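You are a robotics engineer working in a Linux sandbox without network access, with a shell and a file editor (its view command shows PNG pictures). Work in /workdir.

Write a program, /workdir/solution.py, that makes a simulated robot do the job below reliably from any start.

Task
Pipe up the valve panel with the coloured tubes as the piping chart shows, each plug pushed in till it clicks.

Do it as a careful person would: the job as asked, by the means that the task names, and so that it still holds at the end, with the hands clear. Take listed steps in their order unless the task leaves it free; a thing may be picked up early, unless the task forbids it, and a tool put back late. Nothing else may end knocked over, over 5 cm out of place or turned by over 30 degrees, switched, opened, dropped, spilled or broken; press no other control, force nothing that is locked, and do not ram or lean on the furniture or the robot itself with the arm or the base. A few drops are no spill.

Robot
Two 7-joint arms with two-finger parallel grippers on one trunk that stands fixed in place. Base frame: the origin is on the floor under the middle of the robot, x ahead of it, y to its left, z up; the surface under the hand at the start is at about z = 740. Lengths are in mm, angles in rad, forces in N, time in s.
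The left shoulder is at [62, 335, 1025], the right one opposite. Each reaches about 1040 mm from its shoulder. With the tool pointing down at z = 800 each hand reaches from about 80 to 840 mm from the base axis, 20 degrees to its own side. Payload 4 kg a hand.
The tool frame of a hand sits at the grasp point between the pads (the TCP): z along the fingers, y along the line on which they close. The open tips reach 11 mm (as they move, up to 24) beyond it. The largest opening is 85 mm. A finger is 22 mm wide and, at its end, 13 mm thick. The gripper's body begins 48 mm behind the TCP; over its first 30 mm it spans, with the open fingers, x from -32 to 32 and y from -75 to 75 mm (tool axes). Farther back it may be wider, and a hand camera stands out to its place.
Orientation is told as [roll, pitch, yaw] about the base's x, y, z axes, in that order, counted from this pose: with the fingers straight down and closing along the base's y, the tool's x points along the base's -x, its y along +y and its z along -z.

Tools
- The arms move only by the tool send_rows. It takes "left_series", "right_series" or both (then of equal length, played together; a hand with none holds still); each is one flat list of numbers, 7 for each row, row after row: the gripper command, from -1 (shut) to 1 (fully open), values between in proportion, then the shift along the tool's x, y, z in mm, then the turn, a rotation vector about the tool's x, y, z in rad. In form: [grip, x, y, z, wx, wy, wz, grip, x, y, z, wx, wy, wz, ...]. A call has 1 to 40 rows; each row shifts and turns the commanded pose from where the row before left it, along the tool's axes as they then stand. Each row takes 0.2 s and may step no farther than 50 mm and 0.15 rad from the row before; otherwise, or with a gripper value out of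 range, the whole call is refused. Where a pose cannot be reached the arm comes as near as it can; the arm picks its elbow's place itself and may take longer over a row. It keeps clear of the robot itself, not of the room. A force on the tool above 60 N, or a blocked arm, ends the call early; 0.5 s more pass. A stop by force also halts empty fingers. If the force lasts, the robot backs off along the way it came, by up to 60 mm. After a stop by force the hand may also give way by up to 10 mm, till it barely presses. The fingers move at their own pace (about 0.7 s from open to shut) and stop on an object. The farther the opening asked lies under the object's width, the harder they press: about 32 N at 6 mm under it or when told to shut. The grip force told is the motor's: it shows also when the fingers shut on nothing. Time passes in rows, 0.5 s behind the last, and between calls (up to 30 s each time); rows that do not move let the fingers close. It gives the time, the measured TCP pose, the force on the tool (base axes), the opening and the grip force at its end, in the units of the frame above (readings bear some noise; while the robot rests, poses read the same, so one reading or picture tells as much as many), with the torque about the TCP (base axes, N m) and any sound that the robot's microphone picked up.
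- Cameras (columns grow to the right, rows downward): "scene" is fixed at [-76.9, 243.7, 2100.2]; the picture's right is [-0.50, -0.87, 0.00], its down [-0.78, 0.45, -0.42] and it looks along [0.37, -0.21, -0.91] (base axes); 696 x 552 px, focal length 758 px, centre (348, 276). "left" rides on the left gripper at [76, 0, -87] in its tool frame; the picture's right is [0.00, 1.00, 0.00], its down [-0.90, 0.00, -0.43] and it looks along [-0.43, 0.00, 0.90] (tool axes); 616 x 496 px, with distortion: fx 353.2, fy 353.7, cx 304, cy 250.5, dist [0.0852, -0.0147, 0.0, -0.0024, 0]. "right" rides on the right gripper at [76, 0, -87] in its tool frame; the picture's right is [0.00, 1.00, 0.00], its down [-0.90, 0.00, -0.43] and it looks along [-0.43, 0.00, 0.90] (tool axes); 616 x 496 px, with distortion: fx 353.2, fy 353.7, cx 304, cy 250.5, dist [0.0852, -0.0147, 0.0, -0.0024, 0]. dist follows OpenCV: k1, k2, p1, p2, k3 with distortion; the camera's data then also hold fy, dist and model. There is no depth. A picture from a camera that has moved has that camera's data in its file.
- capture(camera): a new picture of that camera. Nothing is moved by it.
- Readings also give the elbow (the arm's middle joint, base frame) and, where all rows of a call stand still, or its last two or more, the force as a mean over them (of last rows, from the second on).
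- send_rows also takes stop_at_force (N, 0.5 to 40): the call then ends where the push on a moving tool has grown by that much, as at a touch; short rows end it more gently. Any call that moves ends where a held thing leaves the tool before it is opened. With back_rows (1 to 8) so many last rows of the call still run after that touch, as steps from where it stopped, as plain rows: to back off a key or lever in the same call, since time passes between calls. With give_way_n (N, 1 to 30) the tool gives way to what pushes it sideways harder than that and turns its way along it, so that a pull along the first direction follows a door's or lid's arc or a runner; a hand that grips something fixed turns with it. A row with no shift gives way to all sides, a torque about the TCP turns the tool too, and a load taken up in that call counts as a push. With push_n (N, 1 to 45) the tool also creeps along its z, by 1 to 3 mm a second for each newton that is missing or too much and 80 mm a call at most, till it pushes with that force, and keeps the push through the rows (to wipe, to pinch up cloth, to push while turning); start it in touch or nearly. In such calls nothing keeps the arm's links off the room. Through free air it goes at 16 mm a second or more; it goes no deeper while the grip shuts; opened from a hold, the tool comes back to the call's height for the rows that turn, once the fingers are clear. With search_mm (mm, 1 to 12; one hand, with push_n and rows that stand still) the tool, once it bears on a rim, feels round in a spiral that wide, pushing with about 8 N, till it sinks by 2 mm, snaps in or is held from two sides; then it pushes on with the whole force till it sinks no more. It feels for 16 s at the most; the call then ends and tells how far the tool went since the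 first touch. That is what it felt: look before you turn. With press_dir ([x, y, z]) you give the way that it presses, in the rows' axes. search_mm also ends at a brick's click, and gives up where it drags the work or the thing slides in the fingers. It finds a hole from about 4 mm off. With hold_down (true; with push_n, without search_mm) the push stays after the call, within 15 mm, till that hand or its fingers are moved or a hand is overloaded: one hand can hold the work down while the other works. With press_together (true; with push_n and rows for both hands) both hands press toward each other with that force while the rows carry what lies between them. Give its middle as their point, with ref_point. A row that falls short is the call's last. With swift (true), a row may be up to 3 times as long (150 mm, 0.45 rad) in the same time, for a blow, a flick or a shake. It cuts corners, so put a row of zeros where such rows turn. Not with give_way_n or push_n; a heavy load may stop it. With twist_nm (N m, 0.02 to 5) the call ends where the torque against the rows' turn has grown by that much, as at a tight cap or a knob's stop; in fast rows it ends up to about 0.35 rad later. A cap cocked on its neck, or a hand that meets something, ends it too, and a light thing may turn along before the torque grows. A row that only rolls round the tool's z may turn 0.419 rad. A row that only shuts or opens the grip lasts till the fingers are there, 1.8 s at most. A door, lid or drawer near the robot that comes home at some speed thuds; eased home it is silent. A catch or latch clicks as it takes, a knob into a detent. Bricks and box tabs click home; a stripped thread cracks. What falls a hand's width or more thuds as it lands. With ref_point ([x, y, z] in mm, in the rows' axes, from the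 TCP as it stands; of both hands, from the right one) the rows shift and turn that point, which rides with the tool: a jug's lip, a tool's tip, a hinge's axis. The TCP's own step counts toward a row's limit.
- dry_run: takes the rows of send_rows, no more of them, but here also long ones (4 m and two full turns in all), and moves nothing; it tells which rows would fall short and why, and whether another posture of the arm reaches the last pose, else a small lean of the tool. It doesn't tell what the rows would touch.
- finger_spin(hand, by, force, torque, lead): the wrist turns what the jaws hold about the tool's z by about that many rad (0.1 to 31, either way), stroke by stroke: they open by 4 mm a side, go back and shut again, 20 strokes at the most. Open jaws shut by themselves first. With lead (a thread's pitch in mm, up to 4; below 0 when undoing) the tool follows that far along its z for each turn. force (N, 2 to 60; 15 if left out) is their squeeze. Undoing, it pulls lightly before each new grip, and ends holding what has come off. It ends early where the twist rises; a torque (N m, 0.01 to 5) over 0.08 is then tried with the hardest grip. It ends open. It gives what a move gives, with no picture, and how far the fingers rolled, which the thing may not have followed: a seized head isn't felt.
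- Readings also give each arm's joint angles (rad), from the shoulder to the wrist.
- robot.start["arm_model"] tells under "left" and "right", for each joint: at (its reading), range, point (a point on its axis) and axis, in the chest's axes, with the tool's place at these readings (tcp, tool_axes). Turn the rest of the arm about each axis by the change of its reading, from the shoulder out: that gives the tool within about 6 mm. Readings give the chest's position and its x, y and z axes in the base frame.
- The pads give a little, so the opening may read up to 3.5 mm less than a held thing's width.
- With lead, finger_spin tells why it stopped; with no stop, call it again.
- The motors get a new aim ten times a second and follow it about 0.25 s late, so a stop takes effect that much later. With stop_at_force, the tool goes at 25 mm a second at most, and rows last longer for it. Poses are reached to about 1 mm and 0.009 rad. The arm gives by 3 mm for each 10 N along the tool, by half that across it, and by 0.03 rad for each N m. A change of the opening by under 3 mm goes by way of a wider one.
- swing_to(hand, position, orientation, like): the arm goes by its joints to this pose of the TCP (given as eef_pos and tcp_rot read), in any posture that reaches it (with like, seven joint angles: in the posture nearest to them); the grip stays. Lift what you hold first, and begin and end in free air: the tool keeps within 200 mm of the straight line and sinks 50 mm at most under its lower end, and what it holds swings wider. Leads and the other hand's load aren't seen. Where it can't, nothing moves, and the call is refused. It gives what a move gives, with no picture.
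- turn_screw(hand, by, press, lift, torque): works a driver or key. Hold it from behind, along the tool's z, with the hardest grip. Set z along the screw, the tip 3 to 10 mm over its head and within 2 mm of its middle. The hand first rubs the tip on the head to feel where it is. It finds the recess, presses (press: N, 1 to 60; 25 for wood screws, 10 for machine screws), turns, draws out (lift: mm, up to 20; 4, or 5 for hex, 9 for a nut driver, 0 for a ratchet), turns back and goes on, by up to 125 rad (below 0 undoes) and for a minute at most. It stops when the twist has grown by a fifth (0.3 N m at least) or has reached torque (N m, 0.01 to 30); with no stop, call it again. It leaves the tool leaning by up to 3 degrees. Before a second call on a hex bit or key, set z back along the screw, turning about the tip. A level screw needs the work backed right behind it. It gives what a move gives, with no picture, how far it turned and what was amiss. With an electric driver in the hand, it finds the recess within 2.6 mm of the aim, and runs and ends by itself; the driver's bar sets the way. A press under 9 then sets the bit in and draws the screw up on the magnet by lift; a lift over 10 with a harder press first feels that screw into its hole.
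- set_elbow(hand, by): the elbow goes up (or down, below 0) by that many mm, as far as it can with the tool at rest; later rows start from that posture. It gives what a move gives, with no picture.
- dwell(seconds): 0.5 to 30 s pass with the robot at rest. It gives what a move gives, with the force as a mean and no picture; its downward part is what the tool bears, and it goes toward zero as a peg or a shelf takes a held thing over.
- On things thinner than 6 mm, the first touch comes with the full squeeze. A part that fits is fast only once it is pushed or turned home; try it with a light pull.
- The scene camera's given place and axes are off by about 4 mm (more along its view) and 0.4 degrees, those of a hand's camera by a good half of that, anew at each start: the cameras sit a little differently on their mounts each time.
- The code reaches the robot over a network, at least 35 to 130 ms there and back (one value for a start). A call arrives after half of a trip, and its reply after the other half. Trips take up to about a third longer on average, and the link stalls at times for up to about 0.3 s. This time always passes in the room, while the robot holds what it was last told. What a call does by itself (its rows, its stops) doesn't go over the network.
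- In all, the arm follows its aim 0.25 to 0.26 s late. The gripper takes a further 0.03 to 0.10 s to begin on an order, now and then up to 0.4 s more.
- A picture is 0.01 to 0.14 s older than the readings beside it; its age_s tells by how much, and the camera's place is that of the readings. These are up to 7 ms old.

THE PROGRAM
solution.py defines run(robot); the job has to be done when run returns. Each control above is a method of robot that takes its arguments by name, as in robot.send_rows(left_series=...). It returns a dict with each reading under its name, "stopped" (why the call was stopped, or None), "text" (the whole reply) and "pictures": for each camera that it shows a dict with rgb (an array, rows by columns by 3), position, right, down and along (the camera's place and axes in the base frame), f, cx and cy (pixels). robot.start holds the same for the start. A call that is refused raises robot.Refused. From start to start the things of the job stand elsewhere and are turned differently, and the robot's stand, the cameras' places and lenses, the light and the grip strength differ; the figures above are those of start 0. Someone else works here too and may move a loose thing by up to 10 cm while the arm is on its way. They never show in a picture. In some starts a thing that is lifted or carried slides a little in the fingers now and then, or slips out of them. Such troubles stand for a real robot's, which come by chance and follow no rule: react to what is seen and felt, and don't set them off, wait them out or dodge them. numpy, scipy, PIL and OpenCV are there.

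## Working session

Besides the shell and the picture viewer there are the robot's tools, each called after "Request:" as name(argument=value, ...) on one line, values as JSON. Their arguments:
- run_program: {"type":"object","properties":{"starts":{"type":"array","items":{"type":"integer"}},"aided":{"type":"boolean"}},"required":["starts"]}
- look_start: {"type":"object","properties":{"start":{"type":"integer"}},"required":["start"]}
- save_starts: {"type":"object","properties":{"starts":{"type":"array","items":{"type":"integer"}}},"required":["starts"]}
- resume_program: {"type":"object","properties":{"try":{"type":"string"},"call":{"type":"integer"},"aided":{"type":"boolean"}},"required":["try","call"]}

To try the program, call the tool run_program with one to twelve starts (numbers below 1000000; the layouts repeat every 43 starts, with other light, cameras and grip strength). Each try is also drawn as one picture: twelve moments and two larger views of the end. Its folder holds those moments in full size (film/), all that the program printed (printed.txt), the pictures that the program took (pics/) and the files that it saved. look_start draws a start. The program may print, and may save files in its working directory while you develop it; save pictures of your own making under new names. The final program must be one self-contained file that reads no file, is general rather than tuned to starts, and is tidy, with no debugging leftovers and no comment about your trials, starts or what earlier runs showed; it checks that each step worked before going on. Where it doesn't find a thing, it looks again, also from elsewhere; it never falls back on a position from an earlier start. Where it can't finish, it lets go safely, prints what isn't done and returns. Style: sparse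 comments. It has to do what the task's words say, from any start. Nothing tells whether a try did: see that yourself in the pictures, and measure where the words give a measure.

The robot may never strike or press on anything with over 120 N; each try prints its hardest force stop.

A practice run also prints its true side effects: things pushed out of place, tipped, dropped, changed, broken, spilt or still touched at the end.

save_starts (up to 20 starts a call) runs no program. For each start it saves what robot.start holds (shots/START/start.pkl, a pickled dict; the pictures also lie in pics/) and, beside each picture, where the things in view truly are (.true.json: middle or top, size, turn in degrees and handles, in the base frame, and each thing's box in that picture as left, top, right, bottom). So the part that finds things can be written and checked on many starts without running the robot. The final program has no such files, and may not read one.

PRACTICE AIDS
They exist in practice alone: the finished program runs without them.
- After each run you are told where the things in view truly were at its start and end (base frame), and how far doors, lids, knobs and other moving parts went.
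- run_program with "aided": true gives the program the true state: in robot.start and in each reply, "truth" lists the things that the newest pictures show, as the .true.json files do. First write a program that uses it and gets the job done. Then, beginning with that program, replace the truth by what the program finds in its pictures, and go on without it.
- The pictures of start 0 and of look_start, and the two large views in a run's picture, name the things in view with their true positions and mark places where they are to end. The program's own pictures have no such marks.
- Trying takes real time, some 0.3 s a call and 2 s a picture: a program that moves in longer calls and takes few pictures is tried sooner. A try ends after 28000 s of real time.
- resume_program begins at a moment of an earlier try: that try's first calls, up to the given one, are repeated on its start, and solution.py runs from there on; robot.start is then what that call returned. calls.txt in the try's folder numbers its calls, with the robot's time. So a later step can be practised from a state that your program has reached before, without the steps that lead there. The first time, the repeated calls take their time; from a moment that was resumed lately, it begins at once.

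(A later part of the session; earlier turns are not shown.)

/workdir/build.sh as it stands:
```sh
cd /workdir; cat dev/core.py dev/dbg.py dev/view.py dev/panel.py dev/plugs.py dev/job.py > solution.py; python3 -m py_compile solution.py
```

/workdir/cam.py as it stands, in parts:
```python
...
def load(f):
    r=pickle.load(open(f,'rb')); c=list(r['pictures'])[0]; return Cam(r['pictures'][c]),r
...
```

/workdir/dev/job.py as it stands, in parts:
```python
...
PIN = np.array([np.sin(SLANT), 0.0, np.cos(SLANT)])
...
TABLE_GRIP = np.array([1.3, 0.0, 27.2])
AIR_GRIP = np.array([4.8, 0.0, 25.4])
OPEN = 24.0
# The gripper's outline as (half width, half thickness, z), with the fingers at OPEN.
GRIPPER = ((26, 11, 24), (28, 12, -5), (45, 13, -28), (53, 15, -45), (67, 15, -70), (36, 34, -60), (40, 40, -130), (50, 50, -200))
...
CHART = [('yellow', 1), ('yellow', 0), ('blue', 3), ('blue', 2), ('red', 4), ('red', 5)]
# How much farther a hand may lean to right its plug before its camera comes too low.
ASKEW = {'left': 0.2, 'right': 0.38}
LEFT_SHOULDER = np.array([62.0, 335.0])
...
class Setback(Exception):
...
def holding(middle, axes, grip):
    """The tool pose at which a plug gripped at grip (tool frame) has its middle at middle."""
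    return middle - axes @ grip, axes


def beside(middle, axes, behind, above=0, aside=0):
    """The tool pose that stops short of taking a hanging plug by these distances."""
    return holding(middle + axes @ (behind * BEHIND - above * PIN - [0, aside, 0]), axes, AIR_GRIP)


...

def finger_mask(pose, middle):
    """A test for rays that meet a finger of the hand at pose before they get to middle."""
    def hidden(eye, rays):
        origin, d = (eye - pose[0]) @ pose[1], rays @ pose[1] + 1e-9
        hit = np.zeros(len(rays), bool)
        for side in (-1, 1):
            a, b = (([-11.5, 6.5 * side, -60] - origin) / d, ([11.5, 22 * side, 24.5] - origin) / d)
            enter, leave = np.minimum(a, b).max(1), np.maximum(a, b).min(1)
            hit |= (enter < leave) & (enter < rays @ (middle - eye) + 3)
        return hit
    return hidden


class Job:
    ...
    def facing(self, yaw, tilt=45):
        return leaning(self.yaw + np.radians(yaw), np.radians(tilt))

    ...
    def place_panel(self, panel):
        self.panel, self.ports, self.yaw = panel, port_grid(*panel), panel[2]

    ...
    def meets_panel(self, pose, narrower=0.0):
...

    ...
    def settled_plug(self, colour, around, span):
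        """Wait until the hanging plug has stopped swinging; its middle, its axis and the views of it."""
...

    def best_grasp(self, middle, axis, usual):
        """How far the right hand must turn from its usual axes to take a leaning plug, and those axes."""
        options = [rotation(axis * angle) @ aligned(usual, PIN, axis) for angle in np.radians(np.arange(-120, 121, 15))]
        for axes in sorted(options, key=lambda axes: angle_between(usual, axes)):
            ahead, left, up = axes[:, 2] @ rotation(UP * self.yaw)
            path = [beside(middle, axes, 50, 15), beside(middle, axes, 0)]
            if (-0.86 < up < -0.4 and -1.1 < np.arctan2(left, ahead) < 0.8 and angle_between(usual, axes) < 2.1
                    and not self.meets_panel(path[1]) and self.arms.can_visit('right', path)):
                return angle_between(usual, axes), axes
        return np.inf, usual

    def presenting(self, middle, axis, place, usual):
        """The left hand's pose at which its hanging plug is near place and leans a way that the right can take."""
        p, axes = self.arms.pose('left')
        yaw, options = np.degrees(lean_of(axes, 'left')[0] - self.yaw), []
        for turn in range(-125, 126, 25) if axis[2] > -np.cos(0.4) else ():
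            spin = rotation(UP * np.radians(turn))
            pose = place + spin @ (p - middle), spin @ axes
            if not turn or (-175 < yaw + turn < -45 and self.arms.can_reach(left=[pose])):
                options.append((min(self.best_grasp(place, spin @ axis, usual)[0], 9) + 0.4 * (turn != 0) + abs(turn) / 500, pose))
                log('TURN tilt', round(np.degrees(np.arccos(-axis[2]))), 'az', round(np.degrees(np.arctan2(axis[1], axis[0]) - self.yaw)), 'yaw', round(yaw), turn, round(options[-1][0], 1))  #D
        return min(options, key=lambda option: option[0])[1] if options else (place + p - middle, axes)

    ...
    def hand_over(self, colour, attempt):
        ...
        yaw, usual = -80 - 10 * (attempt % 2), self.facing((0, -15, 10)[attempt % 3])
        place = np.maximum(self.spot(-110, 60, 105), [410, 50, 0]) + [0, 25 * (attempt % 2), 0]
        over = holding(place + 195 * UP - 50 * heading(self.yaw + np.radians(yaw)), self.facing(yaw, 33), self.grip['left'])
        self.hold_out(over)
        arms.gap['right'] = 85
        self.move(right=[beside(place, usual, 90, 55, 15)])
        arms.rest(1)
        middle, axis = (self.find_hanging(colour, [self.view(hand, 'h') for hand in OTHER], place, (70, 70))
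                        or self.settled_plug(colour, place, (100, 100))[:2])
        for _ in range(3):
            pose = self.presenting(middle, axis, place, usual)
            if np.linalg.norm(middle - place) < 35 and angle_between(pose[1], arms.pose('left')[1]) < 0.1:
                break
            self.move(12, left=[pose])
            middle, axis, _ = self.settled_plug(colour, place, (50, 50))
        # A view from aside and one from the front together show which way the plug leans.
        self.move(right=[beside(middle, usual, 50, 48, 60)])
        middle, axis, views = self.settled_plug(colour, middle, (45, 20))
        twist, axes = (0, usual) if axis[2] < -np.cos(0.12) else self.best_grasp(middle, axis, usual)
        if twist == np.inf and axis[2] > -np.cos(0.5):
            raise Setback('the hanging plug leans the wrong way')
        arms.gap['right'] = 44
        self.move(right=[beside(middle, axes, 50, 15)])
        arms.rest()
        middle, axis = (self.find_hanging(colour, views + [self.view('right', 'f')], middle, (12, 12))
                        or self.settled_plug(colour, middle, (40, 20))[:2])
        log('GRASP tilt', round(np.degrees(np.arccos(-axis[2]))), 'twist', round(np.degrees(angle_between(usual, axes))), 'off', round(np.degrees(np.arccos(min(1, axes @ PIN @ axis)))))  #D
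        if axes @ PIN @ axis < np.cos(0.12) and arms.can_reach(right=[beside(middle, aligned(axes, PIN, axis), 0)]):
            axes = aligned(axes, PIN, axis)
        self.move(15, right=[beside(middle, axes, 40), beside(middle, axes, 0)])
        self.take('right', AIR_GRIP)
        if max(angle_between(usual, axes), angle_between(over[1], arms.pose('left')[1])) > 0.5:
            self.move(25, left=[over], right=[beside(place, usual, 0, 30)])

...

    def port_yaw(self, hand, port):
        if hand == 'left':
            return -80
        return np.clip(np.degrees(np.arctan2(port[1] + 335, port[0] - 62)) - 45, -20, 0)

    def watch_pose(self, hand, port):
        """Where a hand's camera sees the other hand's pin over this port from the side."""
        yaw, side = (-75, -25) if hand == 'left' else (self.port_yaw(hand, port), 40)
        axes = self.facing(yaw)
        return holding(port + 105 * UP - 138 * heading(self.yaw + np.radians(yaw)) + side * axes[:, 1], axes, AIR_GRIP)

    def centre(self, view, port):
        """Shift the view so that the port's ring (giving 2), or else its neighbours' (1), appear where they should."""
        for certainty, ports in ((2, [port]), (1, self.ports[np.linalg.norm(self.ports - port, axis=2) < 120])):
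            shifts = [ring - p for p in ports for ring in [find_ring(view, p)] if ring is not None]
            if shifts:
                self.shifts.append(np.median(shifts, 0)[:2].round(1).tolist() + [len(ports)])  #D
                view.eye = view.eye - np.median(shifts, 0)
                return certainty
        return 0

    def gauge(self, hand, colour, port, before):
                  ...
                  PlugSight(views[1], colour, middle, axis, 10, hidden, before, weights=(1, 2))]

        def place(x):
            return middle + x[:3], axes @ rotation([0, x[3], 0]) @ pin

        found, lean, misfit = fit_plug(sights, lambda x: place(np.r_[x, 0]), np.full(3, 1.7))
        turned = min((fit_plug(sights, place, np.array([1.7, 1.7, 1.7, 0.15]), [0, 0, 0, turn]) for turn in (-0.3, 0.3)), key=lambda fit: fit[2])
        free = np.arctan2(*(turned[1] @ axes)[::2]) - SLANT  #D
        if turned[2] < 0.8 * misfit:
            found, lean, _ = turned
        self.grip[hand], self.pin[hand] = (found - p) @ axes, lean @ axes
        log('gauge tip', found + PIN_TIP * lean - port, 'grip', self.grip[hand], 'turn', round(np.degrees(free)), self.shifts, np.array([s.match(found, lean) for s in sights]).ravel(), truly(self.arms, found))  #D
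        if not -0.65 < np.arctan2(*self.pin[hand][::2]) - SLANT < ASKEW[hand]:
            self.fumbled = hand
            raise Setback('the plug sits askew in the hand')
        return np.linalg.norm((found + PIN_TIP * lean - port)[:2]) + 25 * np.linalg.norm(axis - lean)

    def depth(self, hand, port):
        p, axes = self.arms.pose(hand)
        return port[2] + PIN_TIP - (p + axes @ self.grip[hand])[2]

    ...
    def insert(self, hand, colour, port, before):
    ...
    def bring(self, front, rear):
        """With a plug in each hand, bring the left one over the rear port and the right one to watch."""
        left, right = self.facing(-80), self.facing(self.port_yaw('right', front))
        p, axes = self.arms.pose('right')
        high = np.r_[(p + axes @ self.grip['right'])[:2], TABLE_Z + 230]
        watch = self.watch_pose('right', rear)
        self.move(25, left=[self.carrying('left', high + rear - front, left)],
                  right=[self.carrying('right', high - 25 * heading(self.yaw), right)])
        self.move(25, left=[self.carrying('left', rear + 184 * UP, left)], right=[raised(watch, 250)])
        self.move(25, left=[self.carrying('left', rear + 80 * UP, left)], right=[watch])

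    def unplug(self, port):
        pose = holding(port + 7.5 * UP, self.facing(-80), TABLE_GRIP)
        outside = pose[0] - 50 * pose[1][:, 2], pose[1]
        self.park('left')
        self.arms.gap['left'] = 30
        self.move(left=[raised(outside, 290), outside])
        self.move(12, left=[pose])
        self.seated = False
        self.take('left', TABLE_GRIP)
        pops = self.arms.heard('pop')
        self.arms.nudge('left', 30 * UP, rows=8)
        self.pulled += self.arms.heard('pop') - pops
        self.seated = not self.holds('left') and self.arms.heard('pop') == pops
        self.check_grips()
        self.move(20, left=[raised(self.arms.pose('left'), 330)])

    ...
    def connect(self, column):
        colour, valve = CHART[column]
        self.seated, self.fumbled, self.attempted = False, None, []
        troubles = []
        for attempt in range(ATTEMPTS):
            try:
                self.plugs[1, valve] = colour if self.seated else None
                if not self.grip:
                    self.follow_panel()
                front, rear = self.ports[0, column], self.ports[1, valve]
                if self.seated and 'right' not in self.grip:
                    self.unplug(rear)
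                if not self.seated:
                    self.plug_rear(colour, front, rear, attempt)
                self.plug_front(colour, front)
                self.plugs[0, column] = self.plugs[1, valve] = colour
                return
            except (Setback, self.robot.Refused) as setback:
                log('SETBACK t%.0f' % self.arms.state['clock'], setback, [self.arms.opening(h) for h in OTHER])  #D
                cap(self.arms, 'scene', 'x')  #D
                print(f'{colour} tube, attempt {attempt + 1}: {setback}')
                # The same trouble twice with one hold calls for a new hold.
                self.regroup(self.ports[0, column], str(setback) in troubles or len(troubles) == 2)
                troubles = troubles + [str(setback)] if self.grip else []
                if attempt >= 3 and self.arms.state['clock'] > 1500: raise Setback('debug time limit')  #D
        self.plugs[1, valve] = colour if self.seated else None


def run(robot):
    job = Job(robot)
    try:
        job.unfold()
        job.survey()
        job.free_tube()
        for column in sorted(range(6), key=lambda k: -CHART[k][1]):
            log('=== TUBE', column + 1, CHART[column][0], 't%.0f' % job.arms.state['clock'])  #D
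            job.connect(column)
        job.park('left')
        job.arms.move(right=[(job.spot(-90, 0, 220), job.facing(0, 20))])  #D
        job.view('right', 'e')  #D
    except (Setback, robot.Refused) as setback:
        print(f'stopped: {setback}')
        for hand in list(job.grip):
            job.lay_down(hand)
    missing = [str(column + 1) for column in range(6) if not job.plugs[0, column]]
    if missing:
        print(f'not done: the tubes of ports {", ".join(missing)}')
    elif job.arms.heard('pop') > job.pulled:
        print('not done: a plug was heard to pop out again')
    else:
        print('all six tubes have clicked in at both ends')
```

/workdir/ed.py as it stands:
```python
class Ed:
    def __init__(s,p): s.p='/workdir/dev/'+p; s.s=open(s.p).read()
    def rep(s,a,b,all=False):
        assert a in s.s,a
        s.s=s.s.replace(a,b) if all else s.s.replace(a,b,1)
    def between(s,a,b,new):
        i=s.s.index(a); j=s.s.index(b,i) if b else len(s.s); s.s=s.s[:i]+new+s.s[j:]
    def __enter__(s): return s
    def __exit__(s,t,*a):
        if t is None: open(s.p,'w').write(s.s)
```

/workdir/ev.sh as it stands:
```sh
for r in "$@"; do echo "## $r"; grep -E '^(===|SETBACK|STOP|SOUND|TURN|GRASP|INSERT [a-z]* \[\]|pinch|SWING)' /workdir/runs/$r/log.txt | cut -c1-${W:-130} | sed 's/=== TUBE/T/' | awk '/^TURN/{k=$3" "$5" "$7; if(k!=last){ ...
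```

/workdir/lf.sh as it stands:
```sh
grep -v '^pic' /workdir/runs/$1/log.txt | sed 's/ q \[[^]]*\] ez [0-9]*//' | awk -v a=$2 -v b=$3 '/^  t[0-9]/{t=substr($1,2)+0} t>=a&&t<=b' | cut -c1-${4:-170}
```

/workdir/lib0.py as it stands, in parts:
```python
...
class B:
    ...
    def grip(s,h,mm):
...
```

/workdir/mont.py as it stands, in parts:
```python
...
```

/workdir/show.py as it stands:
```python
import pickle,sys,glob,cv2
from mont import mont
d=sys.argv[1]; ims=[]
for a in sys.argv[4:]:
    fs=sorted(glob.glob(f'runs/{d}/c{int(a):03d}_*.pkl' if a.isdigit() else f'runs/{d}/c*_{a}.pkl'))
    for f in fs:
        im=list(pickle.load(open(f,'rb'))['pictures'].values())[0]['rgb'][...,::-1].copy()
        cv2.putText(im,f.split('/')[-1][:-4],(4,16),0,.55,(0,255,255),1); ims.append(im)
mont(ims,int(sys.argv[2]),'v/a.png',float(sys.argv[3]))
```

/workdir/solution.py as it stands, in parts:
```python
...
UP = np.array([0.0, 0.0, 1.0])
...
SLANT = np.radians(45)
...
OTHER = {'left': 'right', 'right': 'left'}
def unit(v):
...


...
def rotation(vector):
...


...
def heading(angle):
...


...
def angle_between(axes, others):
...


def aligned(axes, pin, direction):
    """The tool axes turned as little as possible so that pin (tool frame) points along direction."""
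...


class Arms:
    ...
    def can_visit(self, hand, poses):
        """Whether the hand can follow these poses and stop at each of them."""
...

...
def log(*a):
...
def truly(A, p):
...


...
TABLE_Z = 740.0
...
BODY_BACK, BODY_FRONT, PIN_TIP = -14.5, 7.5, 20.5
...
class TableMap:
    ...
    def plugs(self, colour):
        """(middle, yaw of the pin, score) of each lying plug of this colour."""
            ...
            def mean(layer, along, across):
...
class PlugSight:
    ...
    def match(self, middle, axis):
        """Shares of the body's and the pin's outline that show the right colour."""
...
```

```bash
cd /workdir; cat > /tmp/e.py <<'EOF'
import sys; sys.path.insert(0,'/workdir')
from ed import Ed
with Ed('job.py') as e:
    e.rep('''def finger_mask(pose, middle):''', '''def tube_clearance(axes, axis):
    """How far a hand that takes a leaning plug keeps its fingers and palm from the tube rising behind it."""
    x, y, z = (AIR_GRIP + (np.outer(np.arange(0, 120, 3), unit(UP + 0.2 * axis)) - 36 * axis) @ axes).T
    return min(np.max([-13 - x, 20 - abs(y), z - 26], 0).min(), np.maximum(-34 - x, z + 46).min() + 8)


def finger_mask(pose, middle):''')
    e.rep("OPEN = 24.0\n", "CAMERA = np.array([76.0, 0.0, -87.0])\nOPEN = 24.0\n")
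    e.between('    def best_grasp(self', '    def presenting(', '''    def best_grasp(self, middle, axis, usual):
        """How awkward it is for the right hand to take a leaning plug, and the axes at which it does that best."""
        def cost(axes):
            return angle_between(usual, axes) + max(0, 2 - tube_clearance(axes, axis)) / 15 + max(0, axes[2, 2] + 0.4)

        options = [rotation(axis * angle) @ aligned(usual, PIN, axis) for angle in np.radians(np.arange(-120, 121, 10))]
        for axes in sorted(options, key=cost):
            ahead, left, up = axes[:, 2] @ rotation(UP * self.yaw)
            path = [beside(middle, axes, 50, 15), beside(middle, axes, 0)]
            if (-0.86 < up < -0.03 and -1.1 < np.arctan2(left, ahead) < 0.8 and angle_between(usual, axes) < 2.1
                    and min((p + axes @ CAMERA)[2] for p, _ in path) > TABLE_Z + 65
                    and not self.meets_panel(path[1]) and self.arms.can_visit('right', path)):
                return cost(axes), axes
        return np.inf, usual

''')
    e.rep("""                        or self.settled_plug(colour, place, (100, 100))[:2])
""", """                        or self.settled_plug(colour, place, (100, 100))[:2])
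        place[2] += 40 * (axis[2] > -np.cos(0.85))
""")
    e.rep("""        twist, axes = (0, usual) if axis[2] < -np.cos(0.12) else self.best_grasp(middle, axis, usual)
        if twist == np.inf and""", """        cost, axes = (0, usual) if axis[2] < -np.cos(0.12) else self.best_grasp(middle, axis, usual)
        if cost == np.inf and""")
    e.rep("""axes @ PIN @ axis)))))  #D""", """axes @ PIN @ axis)))), 'clear', round(tube_clearance(axes, axis)), 'up', axes[2, 2])  #D""")
    e.between("    def port_yaw(self", "    def centre(self", '''    def port_yaw(self, hand, port):
        """The yaw at which a hand works on a port; the left one turns outward only as its reach demands."""
        if hand == 'left':
            return np.interp(np.linalg.norm(port[:2] - LEFT_SHOULDER), [850, 920], [-80, -58])
        return np.clip(np.degrees(np.arctan2(port[1] + 335, port[0] - 62)) - 45, -20, 0)

    def watch_pose(self, hand, port):
        """Where a hand's camera sees the other hand's pin over this port from the side."""
        yaw, side = (-75, -25) if hand == 'left' else (self.port_yaw('right', port) + self.port_yaw('left', port) + 80, 40)
        axes = self.facing(yaw)
        return holding(port + 105 * UP - 138 * heading(self.yaw + np.radians(yaw)) + side * axes[:, 1], axes, AIR_GRIP)

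''')
    e.rep("left, right = self.facing(-80), self.facing(self.port_yaw('right', front))", "left, right = self.facing(self.port_yaw('left', rear)), self.facing(self.port_yaw('right', front))")
    e.rep("pose = holding(port + 7.5 * UP, self.facing(-80), TABLE_GRIP)", "pose = holding(port + 7.5 * UP, self.facing(self.port_yaw('left', port)), TABLE_GRIP)")
    e.between("        if turned[2] < 0.8 * misfit:", "    def depth(self", """        if turned[2] < 0.8 * misfit and sights[1].match(*turned[:2])[1] > 0.4:
            found, lean, _ = turned
        tip, excess = found + PIN_TIP * lean, np.arctan2(*(lean @ axes)[::2]) - SLANT - ASKEW[hand]
        self.pin[hand] = rotation([0, -max(0, excess), 0]) @ (lean @ axes)
        self.grip[hand] = (tip - p) @ axes - PIN_TIP * self.pin[hand]
        log('gauge tip', tip - port, 'grip', self.grip[hand], 'turn', round(np.degrees(free)), self.shifts, np.array([s.match(found, lean) for s in sights]).ravel(), truly(self.arms, found))  #D
        if not -0.9 < excess < 0.25:
            self.fumbled = hand
            raise Setback('the plug sits askew in the hand')
        return np.linalg.norm((tip - port)[:2]) + 25 * np.linalg.norm(pin - self.pin[hand])

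""")
    e.rep("ASKEW = {'left': 0.2, 'right': 0.38}", "ASKEW = {'left': 0.2, 'right': 0.25}")
    e.rep("                if attempt >= 3 and self.arms.state['clock'] > 1500: raise Setback('debug time limit')  #D\n", "                if attempt >= 5 and self.arms.state['clock'] > 2200: raise Setback('debug time limit')  #D\n")
EOF
python3 /tmp/e.py
cat > mkres.py <<'EOF'
"""usage: mkres.py RUN column held(left|none) -> appends a resume harness to solution.py"""
import sys,pickle,glob,re,numpy as np
run,col,held=sys.argv[1],int(sys.argv[2]),sys.argv[3]
m,w={},{}
for h in ('left','right'):
    d=pickle.load(open(sorted(glob.glob(f'runs/{run}/c*_{h}_g.pkl'))[-1],'rb')); m[h]=d['mount'].tolist(); w[h]=d['white'].tolist(); P=d['ports']
v=P[1].mean(0)-P[0].mean(0)
panel=[*P.reshape(12,3).mean(0)[:2].tolist(),float(np.arctan2(v[1],v[0]))]
open('solution.py','a').write(f'''

def run(robot):
    job = Job(robot)
    job.mount = {{h: np.array(v) for h, v in {m}.items()}}
    job.white = {{h: np.array(v) for h, v in {w}.items()}}
    job.place_panel(np.array({panel}))
    order = sorted(range(6), key=lambda k: -CHART[k][1])
    for k in order[:order.index({col})]:
        job.plugs[0, k] = job.plugs[1, CHART[k][1]] = CHART[k][0]
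    job.arms.gap = dict.fromkeys(OTHER, OPEN)
    if {held!r} == 'left':
        job.arms.gap['left'] = 0
        job.grip['left'], job.pin['left'] = TABLE_GRIP, PIN
    log('=== TUBE', {col} + 1)
    job.connect({col})
    print(job.plugs)
''')
EOF
sh build.sh; python3 mkres.py 045_start98 1 left; tail -20 solution.py; sed -n 1168,1174p runs/045_start98/calls.txt
```

```text
        print('not done: a plug was heard to pop out again')
    else:
        print('all six tubes have clicked in at both ends')


def run(robot):
    job = Job(robot)
    job.mount = {h: np.array(v) for h, v in {'left': [0.5872411120897948, -1.8250339495406689, 0.1676392477417178, 0.0027579964808121613, 0.002186186630446836, -0.000884732474925309], 'right': [1.7544594312819402, -0.3661680308985634, 1.2579251472609305, -0.0042255977913181544, 0.0025376314907831804, 0.0013061157478612422]}.items()}
    job.white = {h: np.array(v) for h, v in {'left': [1.0191831588745117, 1.0016943216323853, 0.9791226387023926], 'right': [0.9860456585884094, 1.0099049806594849, 1.004049301147461]}.items()}
    job.place_panel(np.array([647.224514165876, -157.9096780738081, -0.04336685954452024]))
    order = sorted(range(6), key=lambda k: -CHART[k][1])
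    for k in order[:order.index(1)]:
        job.plugs[0, k] = job.plugs[1, CHART[k][1]] = CHART[k][0]
    job.arms.gap = dict.fromkeys(OTHER, OPEN)
    if 'left' == 'left':
        job.arms.gap['left'] = 0
        job.grip['left'], job.pin['left'] = TABLE_GRIP, PIN
    log('=== TUBE', 1 + 1)
    job.connect(1)
    print(job.plugs)
1168 1332.8 s dry_run
1169 1336.8 s send_rows
1170 1336.9 s dry_run
1171 1337.0 s dry_run
1172 1345.4 s send_rows
1173 1345.5 s dry_run
1174 1350.0 s send_rows
```

Request:
resume_program(try="045_start98", call=1172)

```text
start 98: the program ran to its end; ended at 2337 s after 1005 calls; force stops 0; side effects: none; picture: runs/046_start98/film.png
truly, at the start (base frame, mm): yellow tube middle [353.0, -141.0, 743.0]; yellow plug middle [348.0, 2.0, 746.0], turned -106.0 degrees; yellow plug middle [358.0, -285.0, 746.0], turned -119.0 degrees; yellow tube middle [370.0, -79.0, 743.0]; yellow plug middle [362.0, 65.0, 746.0], turned -105.0 degrees; yellow plug middle [378.0, -222.0, 746.0], turned -118.0 degrees; blue tube middle [412.0, -162.0, 743.0]; blue plug middle [414.0, -19.0, 746.0], turned -130.0 degrees; blue plug middle [410.0, -306.0, 746.0], turned -68.0 degrees; blue tube middle [451.0, 0.0, 743.0]; blue plug middle [454.0, 144.0, 746.0], turned -113.0 degrees; blue plug middle [448.0, -143.0, 746.0], turned -69.0 degrees; red tube middle [436.0, -103.0, 743.0]; red plug middle [426.0, 40.0, 746.0], turned -98.0 degrees; red plug middle [445.0, -247.0, 746.0], turned -118.0 degrees; red tube middle [516.0, -73.0, 743.0]
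truly, at the end (base frame, mm): yellow tube middle [649.0, -82.0, 826.0]; yellow plug middle [607.0, -17.0, 797.0], turned 74.0 degrees; yellow plug middle [696.0, -76.0, 793.0], turned 97.0 degrees; yellow tube middle [624.0, -32.0, 804.0]; yellow plug middle [699.0, -20.0, 793.0], turned 22.0 degrees; yellow plug middle [604.0, -72.0, 793.0], turned -130.0 degrees; blue tube middle [664.0, -192.0, 838.0]; blue plug middle [599.0, -184.0, 797.0], turned 68.0 degrees; blue plug middle [694.0, -132.0, 793.0], turned 97.0 degrees; blue tube middle [642.0, -192.0, 821.0]; blue plug middle [691.0, -188.0, 793.0], turned -81.0 degrees; blue plug middle [602.0, -128.0, 793.0], turned -113.0 degrees; red tube middle [386.0, -47.0, 743.0]; red plug middle [411.0, 91.0, 746.0], turned -39.0 degrees; red plug middle [405.0, -187.0, 746.0], turned -170.0 degrees; red tube middle [673.0, -298.0, 793.0]
yellow tube, attempt 1: the left hand has no plug
yellow tube, attempt 2: the plug sits askew in the hand
yellow tube, attempt 3: no yellow tube can be picked up
yellow tube, attempt 4: the hanging plug leans the wrong way
yellow tube, attempt 5: the hanging plug leans the wrong way
yellow tube, attempt 6: the plug is no longer where it lay
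yellow tube, attempt 7: the plug is no longer where it lay
yellow tube, attempt 8: the plug is no longer where it lay
yellow tube, attempt 9: the plug is no longer where it lay
[['yellow' 'yellow' 'blue' 'blue' 'red' 'red']
 ['yellow' 'yellow' 'blue' 'blue' 'red' 'red']]
```

```bash
cd /workdir; W=200 sh ev.sh 046_start98; grep -E '^(gauge|plugs|close|FOLLOW)' runs/046_start98/log.txt | cut -c1-170; head -5 runs/046_start98/log.txt
```

```text
## 046_start98
| T 2 | 
SETBACK t1339 the left hand has no plug [0.0, 23.9]
TURN tilt 60 az 48 yaw -90: -50=2.2 -25=1.9 0=1.2 25=1.5
TURN tilt 59 az 47 yaw -90: -50=2.1 -25=1.8 0=1.2 25=1.5
GRASP tilt 58 twist 66 off 2 clear 10 up -0.38
INSERT left []
INSERT left []
INSERT left []
INSERT left []
INSERT left []
SETBACK t1511 the plug sits askew in the hand [13.3, 13.2]
SWING unwind right [-0.557, 0.058, -0.436, 1.791, 0.157, 0.874, 2.845]
SWING t1558 left [0.634, 0.55, -0.164, 0.977, 0.08, 1.62, -0.724]
pinch left [457.27, -217.92, 746.5] 2.0 shift [38.64, 10.35, 0.0]
SWING t1587 left [0.613, 0.55, -0.213, 0.986, 0.113, 1.614, -0.745]
pinch left [477.27, -181.92, 746.5] 2.9 shift [29.3, 33.78, 0.0]
SWING t1614 left [0.592, 0.557, -0.264, 0.979, 0.141, 1.625, -0.77]
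pinch right [505.27, -145.92, 746.5] 2.9 shift [-119.38, 175.07, 0.0]
SWING t1655 left [0.585, 0.562, -0.276, 0.967, 0.145, 1.632, -0.768]
SETBACK t1656 no yellow tube can be picked up [13.9, 13.9]
SWING t1685 left [0.613, 0.557, -0.22, 0.97, 0.117, 1.63, -0.752]
pinch right [445.27, -57.92, 746.5] 2.8 shift [-70.71, 70.71, 0.0]
SWING t1725 left [0.614, 0.55, -0.211, 0.988, 0.113, 1.613, -0.749]
TURN tilt 74 az -16 yaw -90: -50=2.0 -25=2.2 0=1.9 25=2.5
TURN tilt 85 az 181 yaw -90: -50=9.5 -25=9.5 0=9.0 25=9.5
SETBACK t1788 the hanging plug leans the wrong way [14.8, 85.2]
TURN tilt 53 az -24 yaw -80: -50=1.5 -25=1.7 0=1.5 25=1.9
TURN tilt 85 az 0 yaw -80: -50=3.2 -25=2.9 0=3.0 25=2.7
TURN tilt 86 az -150 yaw -55: -75=9.6 -50=9.5 -25=9.5 0=9.0
SETBACK t1858 the hanging plug leans the wrong way [14.4, 85.2]
SWING t1900 left [0.62, 0.557, -0.195, 0.969, 0.098, 1.627, -0.742]
pinch left [491.27, -81.92, 746.5] 2.9 shift [21.21, 63.64, 0.0]
SWING t1927 left [0.66, 0.543, -0.11, 0.988, 0.054, 1.611, -0.705]
pinch left [491.27, -45.92, 746.5] 2.7 shift [-42.43, 14.14, 0.0]
SWING t1954 left [0.693, 0.538, -0.052, 0.993, 0.028, 1.607, -0.691]
SETBACK t1964 the plug is no longer where it lay [23.4, 85.2]
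SWING t1998 left [0.618, 0.552, -0.204, 0.979, 0.106, 1.623, -0.75]
SETBACK t2009 the plug is no longer where it lay [23.6, 85.2]
SWING t2019 left [0.042, 1.119, -0.929, 0.586, 0.152, 2.051, 1.988]
SWING t2045 left [0.513, 0.574, -0.421, 0.977, 0.215, 1.623, -0.812]
SETBACK t2056 the plug is no longer where it lay [23.8, 85.2]
SWING t2090 left [0.476, 0.593, -0.522, 0.969, 0.283, 1.639, -0.855]
SETBACK t2100 the plug is no longer where it lay [23.8, 85.2]
SWING t2110 left [0.318, 1.227, -0.86, 0.3, 0.063, 2.037, 1.857]
SWING t2136 left [0.513, 0.571, -0.422, 0.983, 0.223, 1.628, -0.82]
pinch left [419.27, -63.92, 746.5] 3.1 shift [0.55, 50.0, 0.0]
SWING t2164 left [0.534, 0.572, -0.387, 0.974, 0.208, 1.63, -0.812]
pinch left [489.27, 40.08, 746.5] 2.9 shift [20.0, -34.64, 0.0]
SWING t2190 left [0.635, 0.555, -0.168, 0.97, 0.089, 1.628, -0.73]
TURN tilt 74 az -6 yaw -90: -50=2.1 -25=2.3 0=2.1 25=2.4
TURN tilt 73 az -58 yaw -140: 0=1.5 25=2.2 50=2.5 75=2.5
GRASP tilt 73 twist 82 off 1 clear 5 up -0.29

FOLLOW 2 2 ['yellow', None, 'blue', 'blue', 'red', 'red', None, 'yellow', 'blue', 'blue', 'red', 'red']
plugs [0.0, 1.6, 525, -204, 352] [inf, 0.6, 435, -387, 148]
close [526.3, -204.19, 746.5] -9.31 [0.96, 0.88] cost 0.0 
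gauge tip [1.18, 2.19, 16.0] grip [0.86, 1.48, 23.27] turn 12 [[0.4, -1.0, 1], [-2.3, -1.7, 1]] [0.93, 0.83, 0.0, 0.74] 
gauge tip [-0.19, 1.29, 9.69] grip [0.1, 0.61, 23.47] turn 12 [[0.2, 2.8, 1], [-2.5, -1.6, 1]] [0.86, 0.85, 0.0, 0.69] 
gauge tip [0.89, -2.99, -0.37] grip [-8.38, 1.29, 20.76] turn -16 [[-0.4, 5.1, 1], [-3.4, -0.8, 1]] [0.58, 0.91, 0.26, 0.0] 
gauge tip [-0.21, 5.4, 16.42] grip [-8.68, 2.54, 14.98] turn -35 [[-0.9, 1.5, 1], [-2.7, -1.6, 1]] [0.52, 0.96, 0.41, 0.0] 
gauge tip [0.38, 0.53, 11.35] grip [-9.53, 2.98, 14.99] turn -26 [[-0.0, 1.4, 1], [-2.5, -1.7, 1]] [0.45, 0.96, 0.47, 0.0] 
gauge tip [-0.61, 0.85, 12.75] grip [-9.24, 2.54, 15.13] turn -10 [[0.7, 1.3, 1], [-2.1, -1.5, 1]] [0.52, 0.96, 0.42, 0.0] 
gauge tip [-0.96, 1.33, 14.41] grip [-8.33, 2.15, 13.74] turn -10 [[0.4, -1.6, 1], [-2.5, -1.5, 1]] [0.58, 0.96, 0.37, 0.0] 
gauge tip [-1.04, -1.77, 15.12] grip [-9.4, 1.6, 13.93] turn -15 [[-0.6, -1.0, 1], [-2.9, -1.3, 1]] [0.53, 0.96, 0.46, 0.0] 
gauge tip [-0.07, -2.77, 14.29] grip [-9.75, 1.74, 15.16] turn -13 [[0.5, 3.7, 1], [-3.1, -1.1, 1]] [0.48, 0.96, 0.47, 0.0] 
gauge tip [0.71, -3.22, 13.78] grip [-9.34, 1.29, 14.99] turn -16 [[0.3, 2.1, 1], [-3.0, -1.3, 1]] [0.46, 0.96, 0.47, 0.0] 
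gauge tip [2.28, -19.84, 19.45] grip [-16.1, 0.68, 17.85] turn -41 [[0.0, -2.2, 1], [-2.8, -1.5, 1]] [0.73, 0.86, 0.35, 0.66] 
FOLLOW 2 2 ['yellow', None, 'blue', 'blue', 'red', 'red', None, 'yellow', 'blue', 'blue', 'red', 'red']
plugs [inf, 0.5, 451, -162, 180] [inf, 0.3, 460, -313, 144]
plugs [inf, 0.2, 460, -313, 144] [inf, 0.5, 451, -162, 184]
plugs [inf, 0.5, 475, -152, 188] [inf, 0.2, 481, -295, 120]
plugs [inf, 0.5, 508, -120, 184] [inf, 0.2, 503, -264, 120]
plugs [0.02, 0.3, 436, -94, 176] [0.6, 1.0, 391, 58, 160]
FOLLOW 2 2 ['yellow', None, 'blue', 'blue', 'red', 'red', None, 'yellow', 'blue', 'blue', 'red', 'red']
plugs [0.01, 0.4, 435, -95, 176] [0.5, 1.1, 390, 59, 164]
plugs [0.03, 0.3, 437, -94, 176] [0.5, 1.0, 392, 58, 164]
plugs [0.03, 0.7, 344, 130, 164] [0.01, 0.5, 374, -29, 180]
close [345.76, 129.42, 746.5] 165.18 [0.97, 0.91] cost 0.020583669 
FOLLOW 2 2 ['yellow', None, 'blue', 'blue', 'red', 'red', None, 'yellow', 'blue', 'blue', 'red', 'red']
plugs [0.1, 2.0, 440, -177, 16] [0.3, 0.7, 504, -50, 324]
plugs [0.0, 0.0, 434, -180, 196] [0.2, 0.7, 505, -50, 324]
plugs [0.29, 0.6, 530, 13, 328] [inf, 0.0, 464, -116, 204]
plugs [0.0, 0.0, 424, -104, 208] [0.3, 0.5, 494, 19, 308]
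FOLLOW 2 2 ['yellow', None, 'blue', 'blue', 'red', 'red', None, 'yellow', 'blue', 'blue', 'red', 'red']
plugs [0.13, 0.7, 432, -99, 28] [0.24, 0.5, 496, 20, 308]
plugs [0.03, 0.0, 425, -103, 204] [0.27, 0.5, 495, 19, 308]
FOLLOW 2 2 ['yellow', None, 'blue', 'blue', 'red', 'red', None, 'yellow', 'blue', 'blue', 'red', 'red']
plugs [0.16, 0.8, 431, -99, 24] [0.24, 0.4, 495, 21, 308]
plugs [0.06, 0.0, 425, -103, 208] [0.29, 0.5, 495, 19, 308]
FOLLOW 2 2 ['yellow', None, 'blue', 'blue', 'red', 'red', None, 'yellow', 'blue', 'blue', 'red', 'red']
plugs [0.19, 0.7, 431, -100, 28] [0.22, 0.4, 494, 20, 308]
plugs [0.09, 0.0, 426, -103, 208] [0.31, 0.5, 495, 19, 308]
FOLLOW 2 2 ['yellow', None, 'blue', 'blue', 'red', 'red', None, 'yellow', 'blue', 'blue', 'red', 'red']
plugs [0.23, 0.7, 431, -99, 24] [0.22, 0.4, 496, 21, 308]
plugs [0.22, 0.7, 429, -101, 28] [0.27, 0.5, 494, 19, 308]
plugs [0.18, 0.7, 430, -50, 24] [0.27, 0.5, 505, 63, 296]
plugs [0.09, 0.7, 430, -79, 356] [0.16, 0.5, 530, 28, 312]
close [431.07, -79.01, 746.5] -0.76 [0.95, 0.81] cost 0.018349227 
gauge tip [0.56, 0.2, 15.4] grip [-0.62, -0.33, 27.62] turn -2 [[0.5, 2.6, 1], [-3.0, 0.7, 1]] [0.84, 0.94, 0.0, 0.71] 
gauge tip [1.29, -0.29, 12.67] grip [4.91, 1.28, 25.39] turn 23 [[-0.7, -0.2, 1], [-0.1, 2.3, 7]] [0.9, 0.84, 0.75, 0.83] 
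=== TUBE 2
  t1339.2 l [485.5, 113.7, 1063.2] [-82, 33] F [0.0, -0.4, 1.0] o 0.0 q [0.2, 0.3, 0.1, 1.7, -0.7, 1.2, -1.5] ez 1432
SETBACK t1339 the left hand has no plug [0.0, 23.9]
pic c001_scene_x
  t1340.4 l [485.6, 113.7, 1063.1] [-82, 33] F [-0.11, 0.01, -0.08] o 23.9 q [0.2, 0.3, 0.1, 1.7, -0.7, 1.2, -1.5] ez 1432
```

View /workdir/runs/046_start98/film.png

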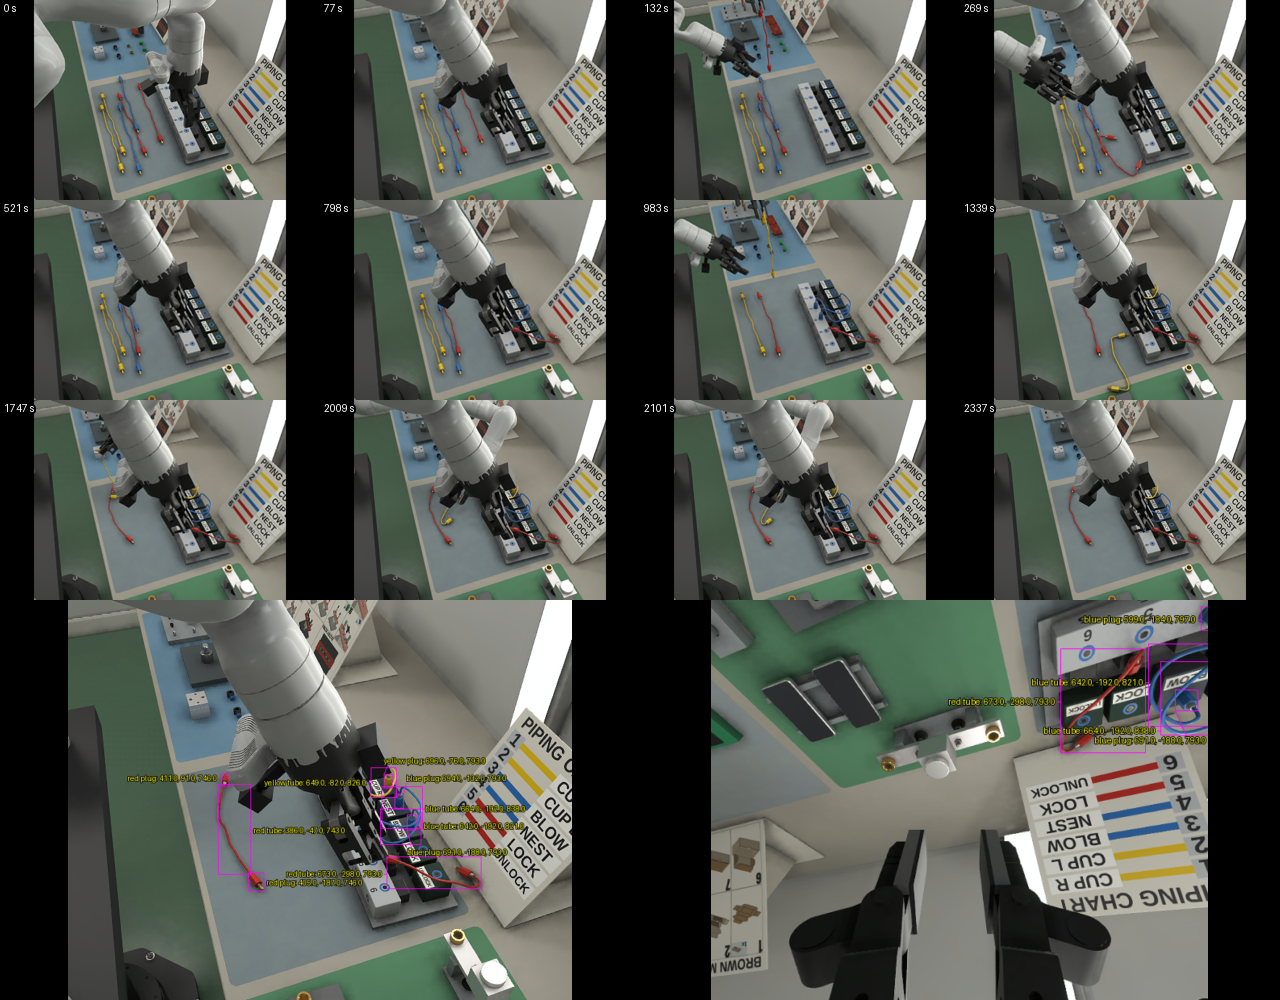

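```bash
cd /workdir; awk '/^  t[0-9]/{t=substr($1,2)+0} /^pic/{print t, $2}' runs/046_start98/log.txt | awk '($2~/_[gp]$/)' | tr '\n' ';'; echo; sh lf.sh 046_start98 1410 1450 150 | grep -v '^   tip'
```

```text
1366.5 c004_left_p;1439.9 c017_left_g;1439.9 c018_right_g;1442.7 c019_left_g;1442.7 c020_right_g;1462.5 c021_left_g;1462.5 c022_right_g;1467.1 c023_left_g;1467.1 c024_right_g;1470.1 c025_left_g;1470.1 c026_right_g;1478.6 c027_left_g;1478.6 c028_right_g;1486.9 c029_left_g;1486.9 c030_right_g;1496.5 c031_left_g;1496.5 c032_right_g;1499.4 c033_left_g;1499.4 c034_right_g;1502.4 c035_left_g;1502.4 c036_right_g;1511 c037_left_g;1511 c038_right_g;1568 c043_left_p;1595.3 c045_left_p;1628.2 c047_right_p;1699.9 c053_right_p;1736 c055_left_p;1908.9 c091_left_p;1935.5 c093_left_p;1963.7 c095_left_p;2008.6 c100_left_p;2055.6 c105_left_p;2100.4 c110_left_p;2145.3 c115_left_p;2172.1 c117_left_p;2197.4 c119_left_p;2275.1 c132_left_g;2275.1 c133_right_g;2309.5 c135_right_g;2309.5 c136_left_g;
  t1410.1 l [454.3, 113.0, 1086.5] [-93, 33] F [-0.07, -0.17, -0.48] o 13.2
hanging [493.99, 75.82, 885.36] tilt 60 [0.9, 0.85] [0.72, 0.55] 
  t1415.6 r [428.4, 101.4, 906.0] [-50, 60] F [0.2, -0.2, 0.8] o 44.2
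  t1416.7 l [454.3, 113.0, 1086.5] [-93, 33] F [-0.24, 0.02, -0.29] o 13.2
hanging [493.56, 75.12, 884.92] tilt 58 [0.89, 0.82, 0.9] [0.76, 0.63, 0.74] 
GRASP tilt 58 twist 66 off 2 clear 10 up -0.38
  t1422.3 r [470.5, 72.5, 894.0] [-50, 59] F [-1.0, -0.6, 0.1] o 44.2
  t1423.5 r [470.5, 72.6, 894.2] [-50, 59] F [-0.08, -0.1, -0.06] o 14.6
  t1427.2 l [495.4, 137.4, 1063.6] [-92, 33] F [-1.4, 0.4, -0.2] o 13.2
  t1427.2 r [478.7, 79.2, 936.1] [-17, 45] F [-0.4, -0.7, 0.1] o 14.6
  t1429.8 l [585.4, 145.4, 989.9] [-83, 45] F [-0.6, 0.0, -0.2] o 13.2
  t1429.8 r [455.0, 82.8, 992.9] [-21, 45] F [-0.2, -0.3, -0.2] o 14.6
  t1432.9 l [698.4, -1.7, 989.9] [-82, 45] F [-0.5, 0.4, 0.3] o 13.2
  t1432.9 r [572.6, 71.7, 988.4] [-21, 45] F [-0.3, -0.6, 0.7] o 14.6
  t1435.5 l [694.8, -1.7, 887.3] [-82, 45] F [-1.6, 0.4, -0.1] o 12.7
  t1435.5 r [568.7, 71.4, 912.9] [-21, 45] F [-0.1, -0.5, -0.7] o 14.6
  t1436.6 l [694.8, -1.8, 887.5] [-82, 45] F [-0.49, 0.3, -0.02] o 12.7
  t1438.8 l [696.9, -2.3, 839.4] [-83, 45] F [0.2, 1.8, 1.0] o 12.7
  t1439.9 l [697.0, -2.4, 839.6] [-83, 45] F [-0.97, 1.1, 1.0] o 12.7
gauge tip [1.18, 2.19, 16.0] grip [0.86, 1.48, 23.27] turn 12 [[0.4, -1.0, 1], [-2.3, -1.7, 1]] [0.93, 0.83, 0.0, 0.74] 
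  t1441.5 l [696.3, -2.6, 832.7] [-83, 45] F [-0.9, 0.6, 1.5] o 12.7
  t1442.7 l [696.5, -2.5, 832.9] [-83, 45] F [-1.03, 1.11, 1.18] o 12.7
gauge tip [-0.19, 1.29, 9.69] grip [0.1, 0.61, 23.47] turn 12 [[0.2, 2.8, 1], [-2.5, -1.6, 1]] [0.86, 0.85, 0.0, 0.69] 
  t1444.2 l [696.3, -5.2, 832.4] [-82, 45] F [-0.9, 2.1, 1.7] o 12.7
  t1446.0 l [695.7, -5.4, 823.9] [-82, 45] F [-1.37, 1.71, 2.28] o 12.7
  t1447.5 l [696.0, -5.2, 822.9] [-82, 45] F [-0.54, 0.95, 3.15] o 12.7
  t1448.9 l [696.3, -4.8, 820.8] [-82, 45] F [0.7, -0.5, 3.74] o 12.7
```

```bash
cd /workdir; python3 show.py 046_start98 4 0.78 4 17 18 21 22 23 24 37 43 95 115 132
```

```text
(no output)
```

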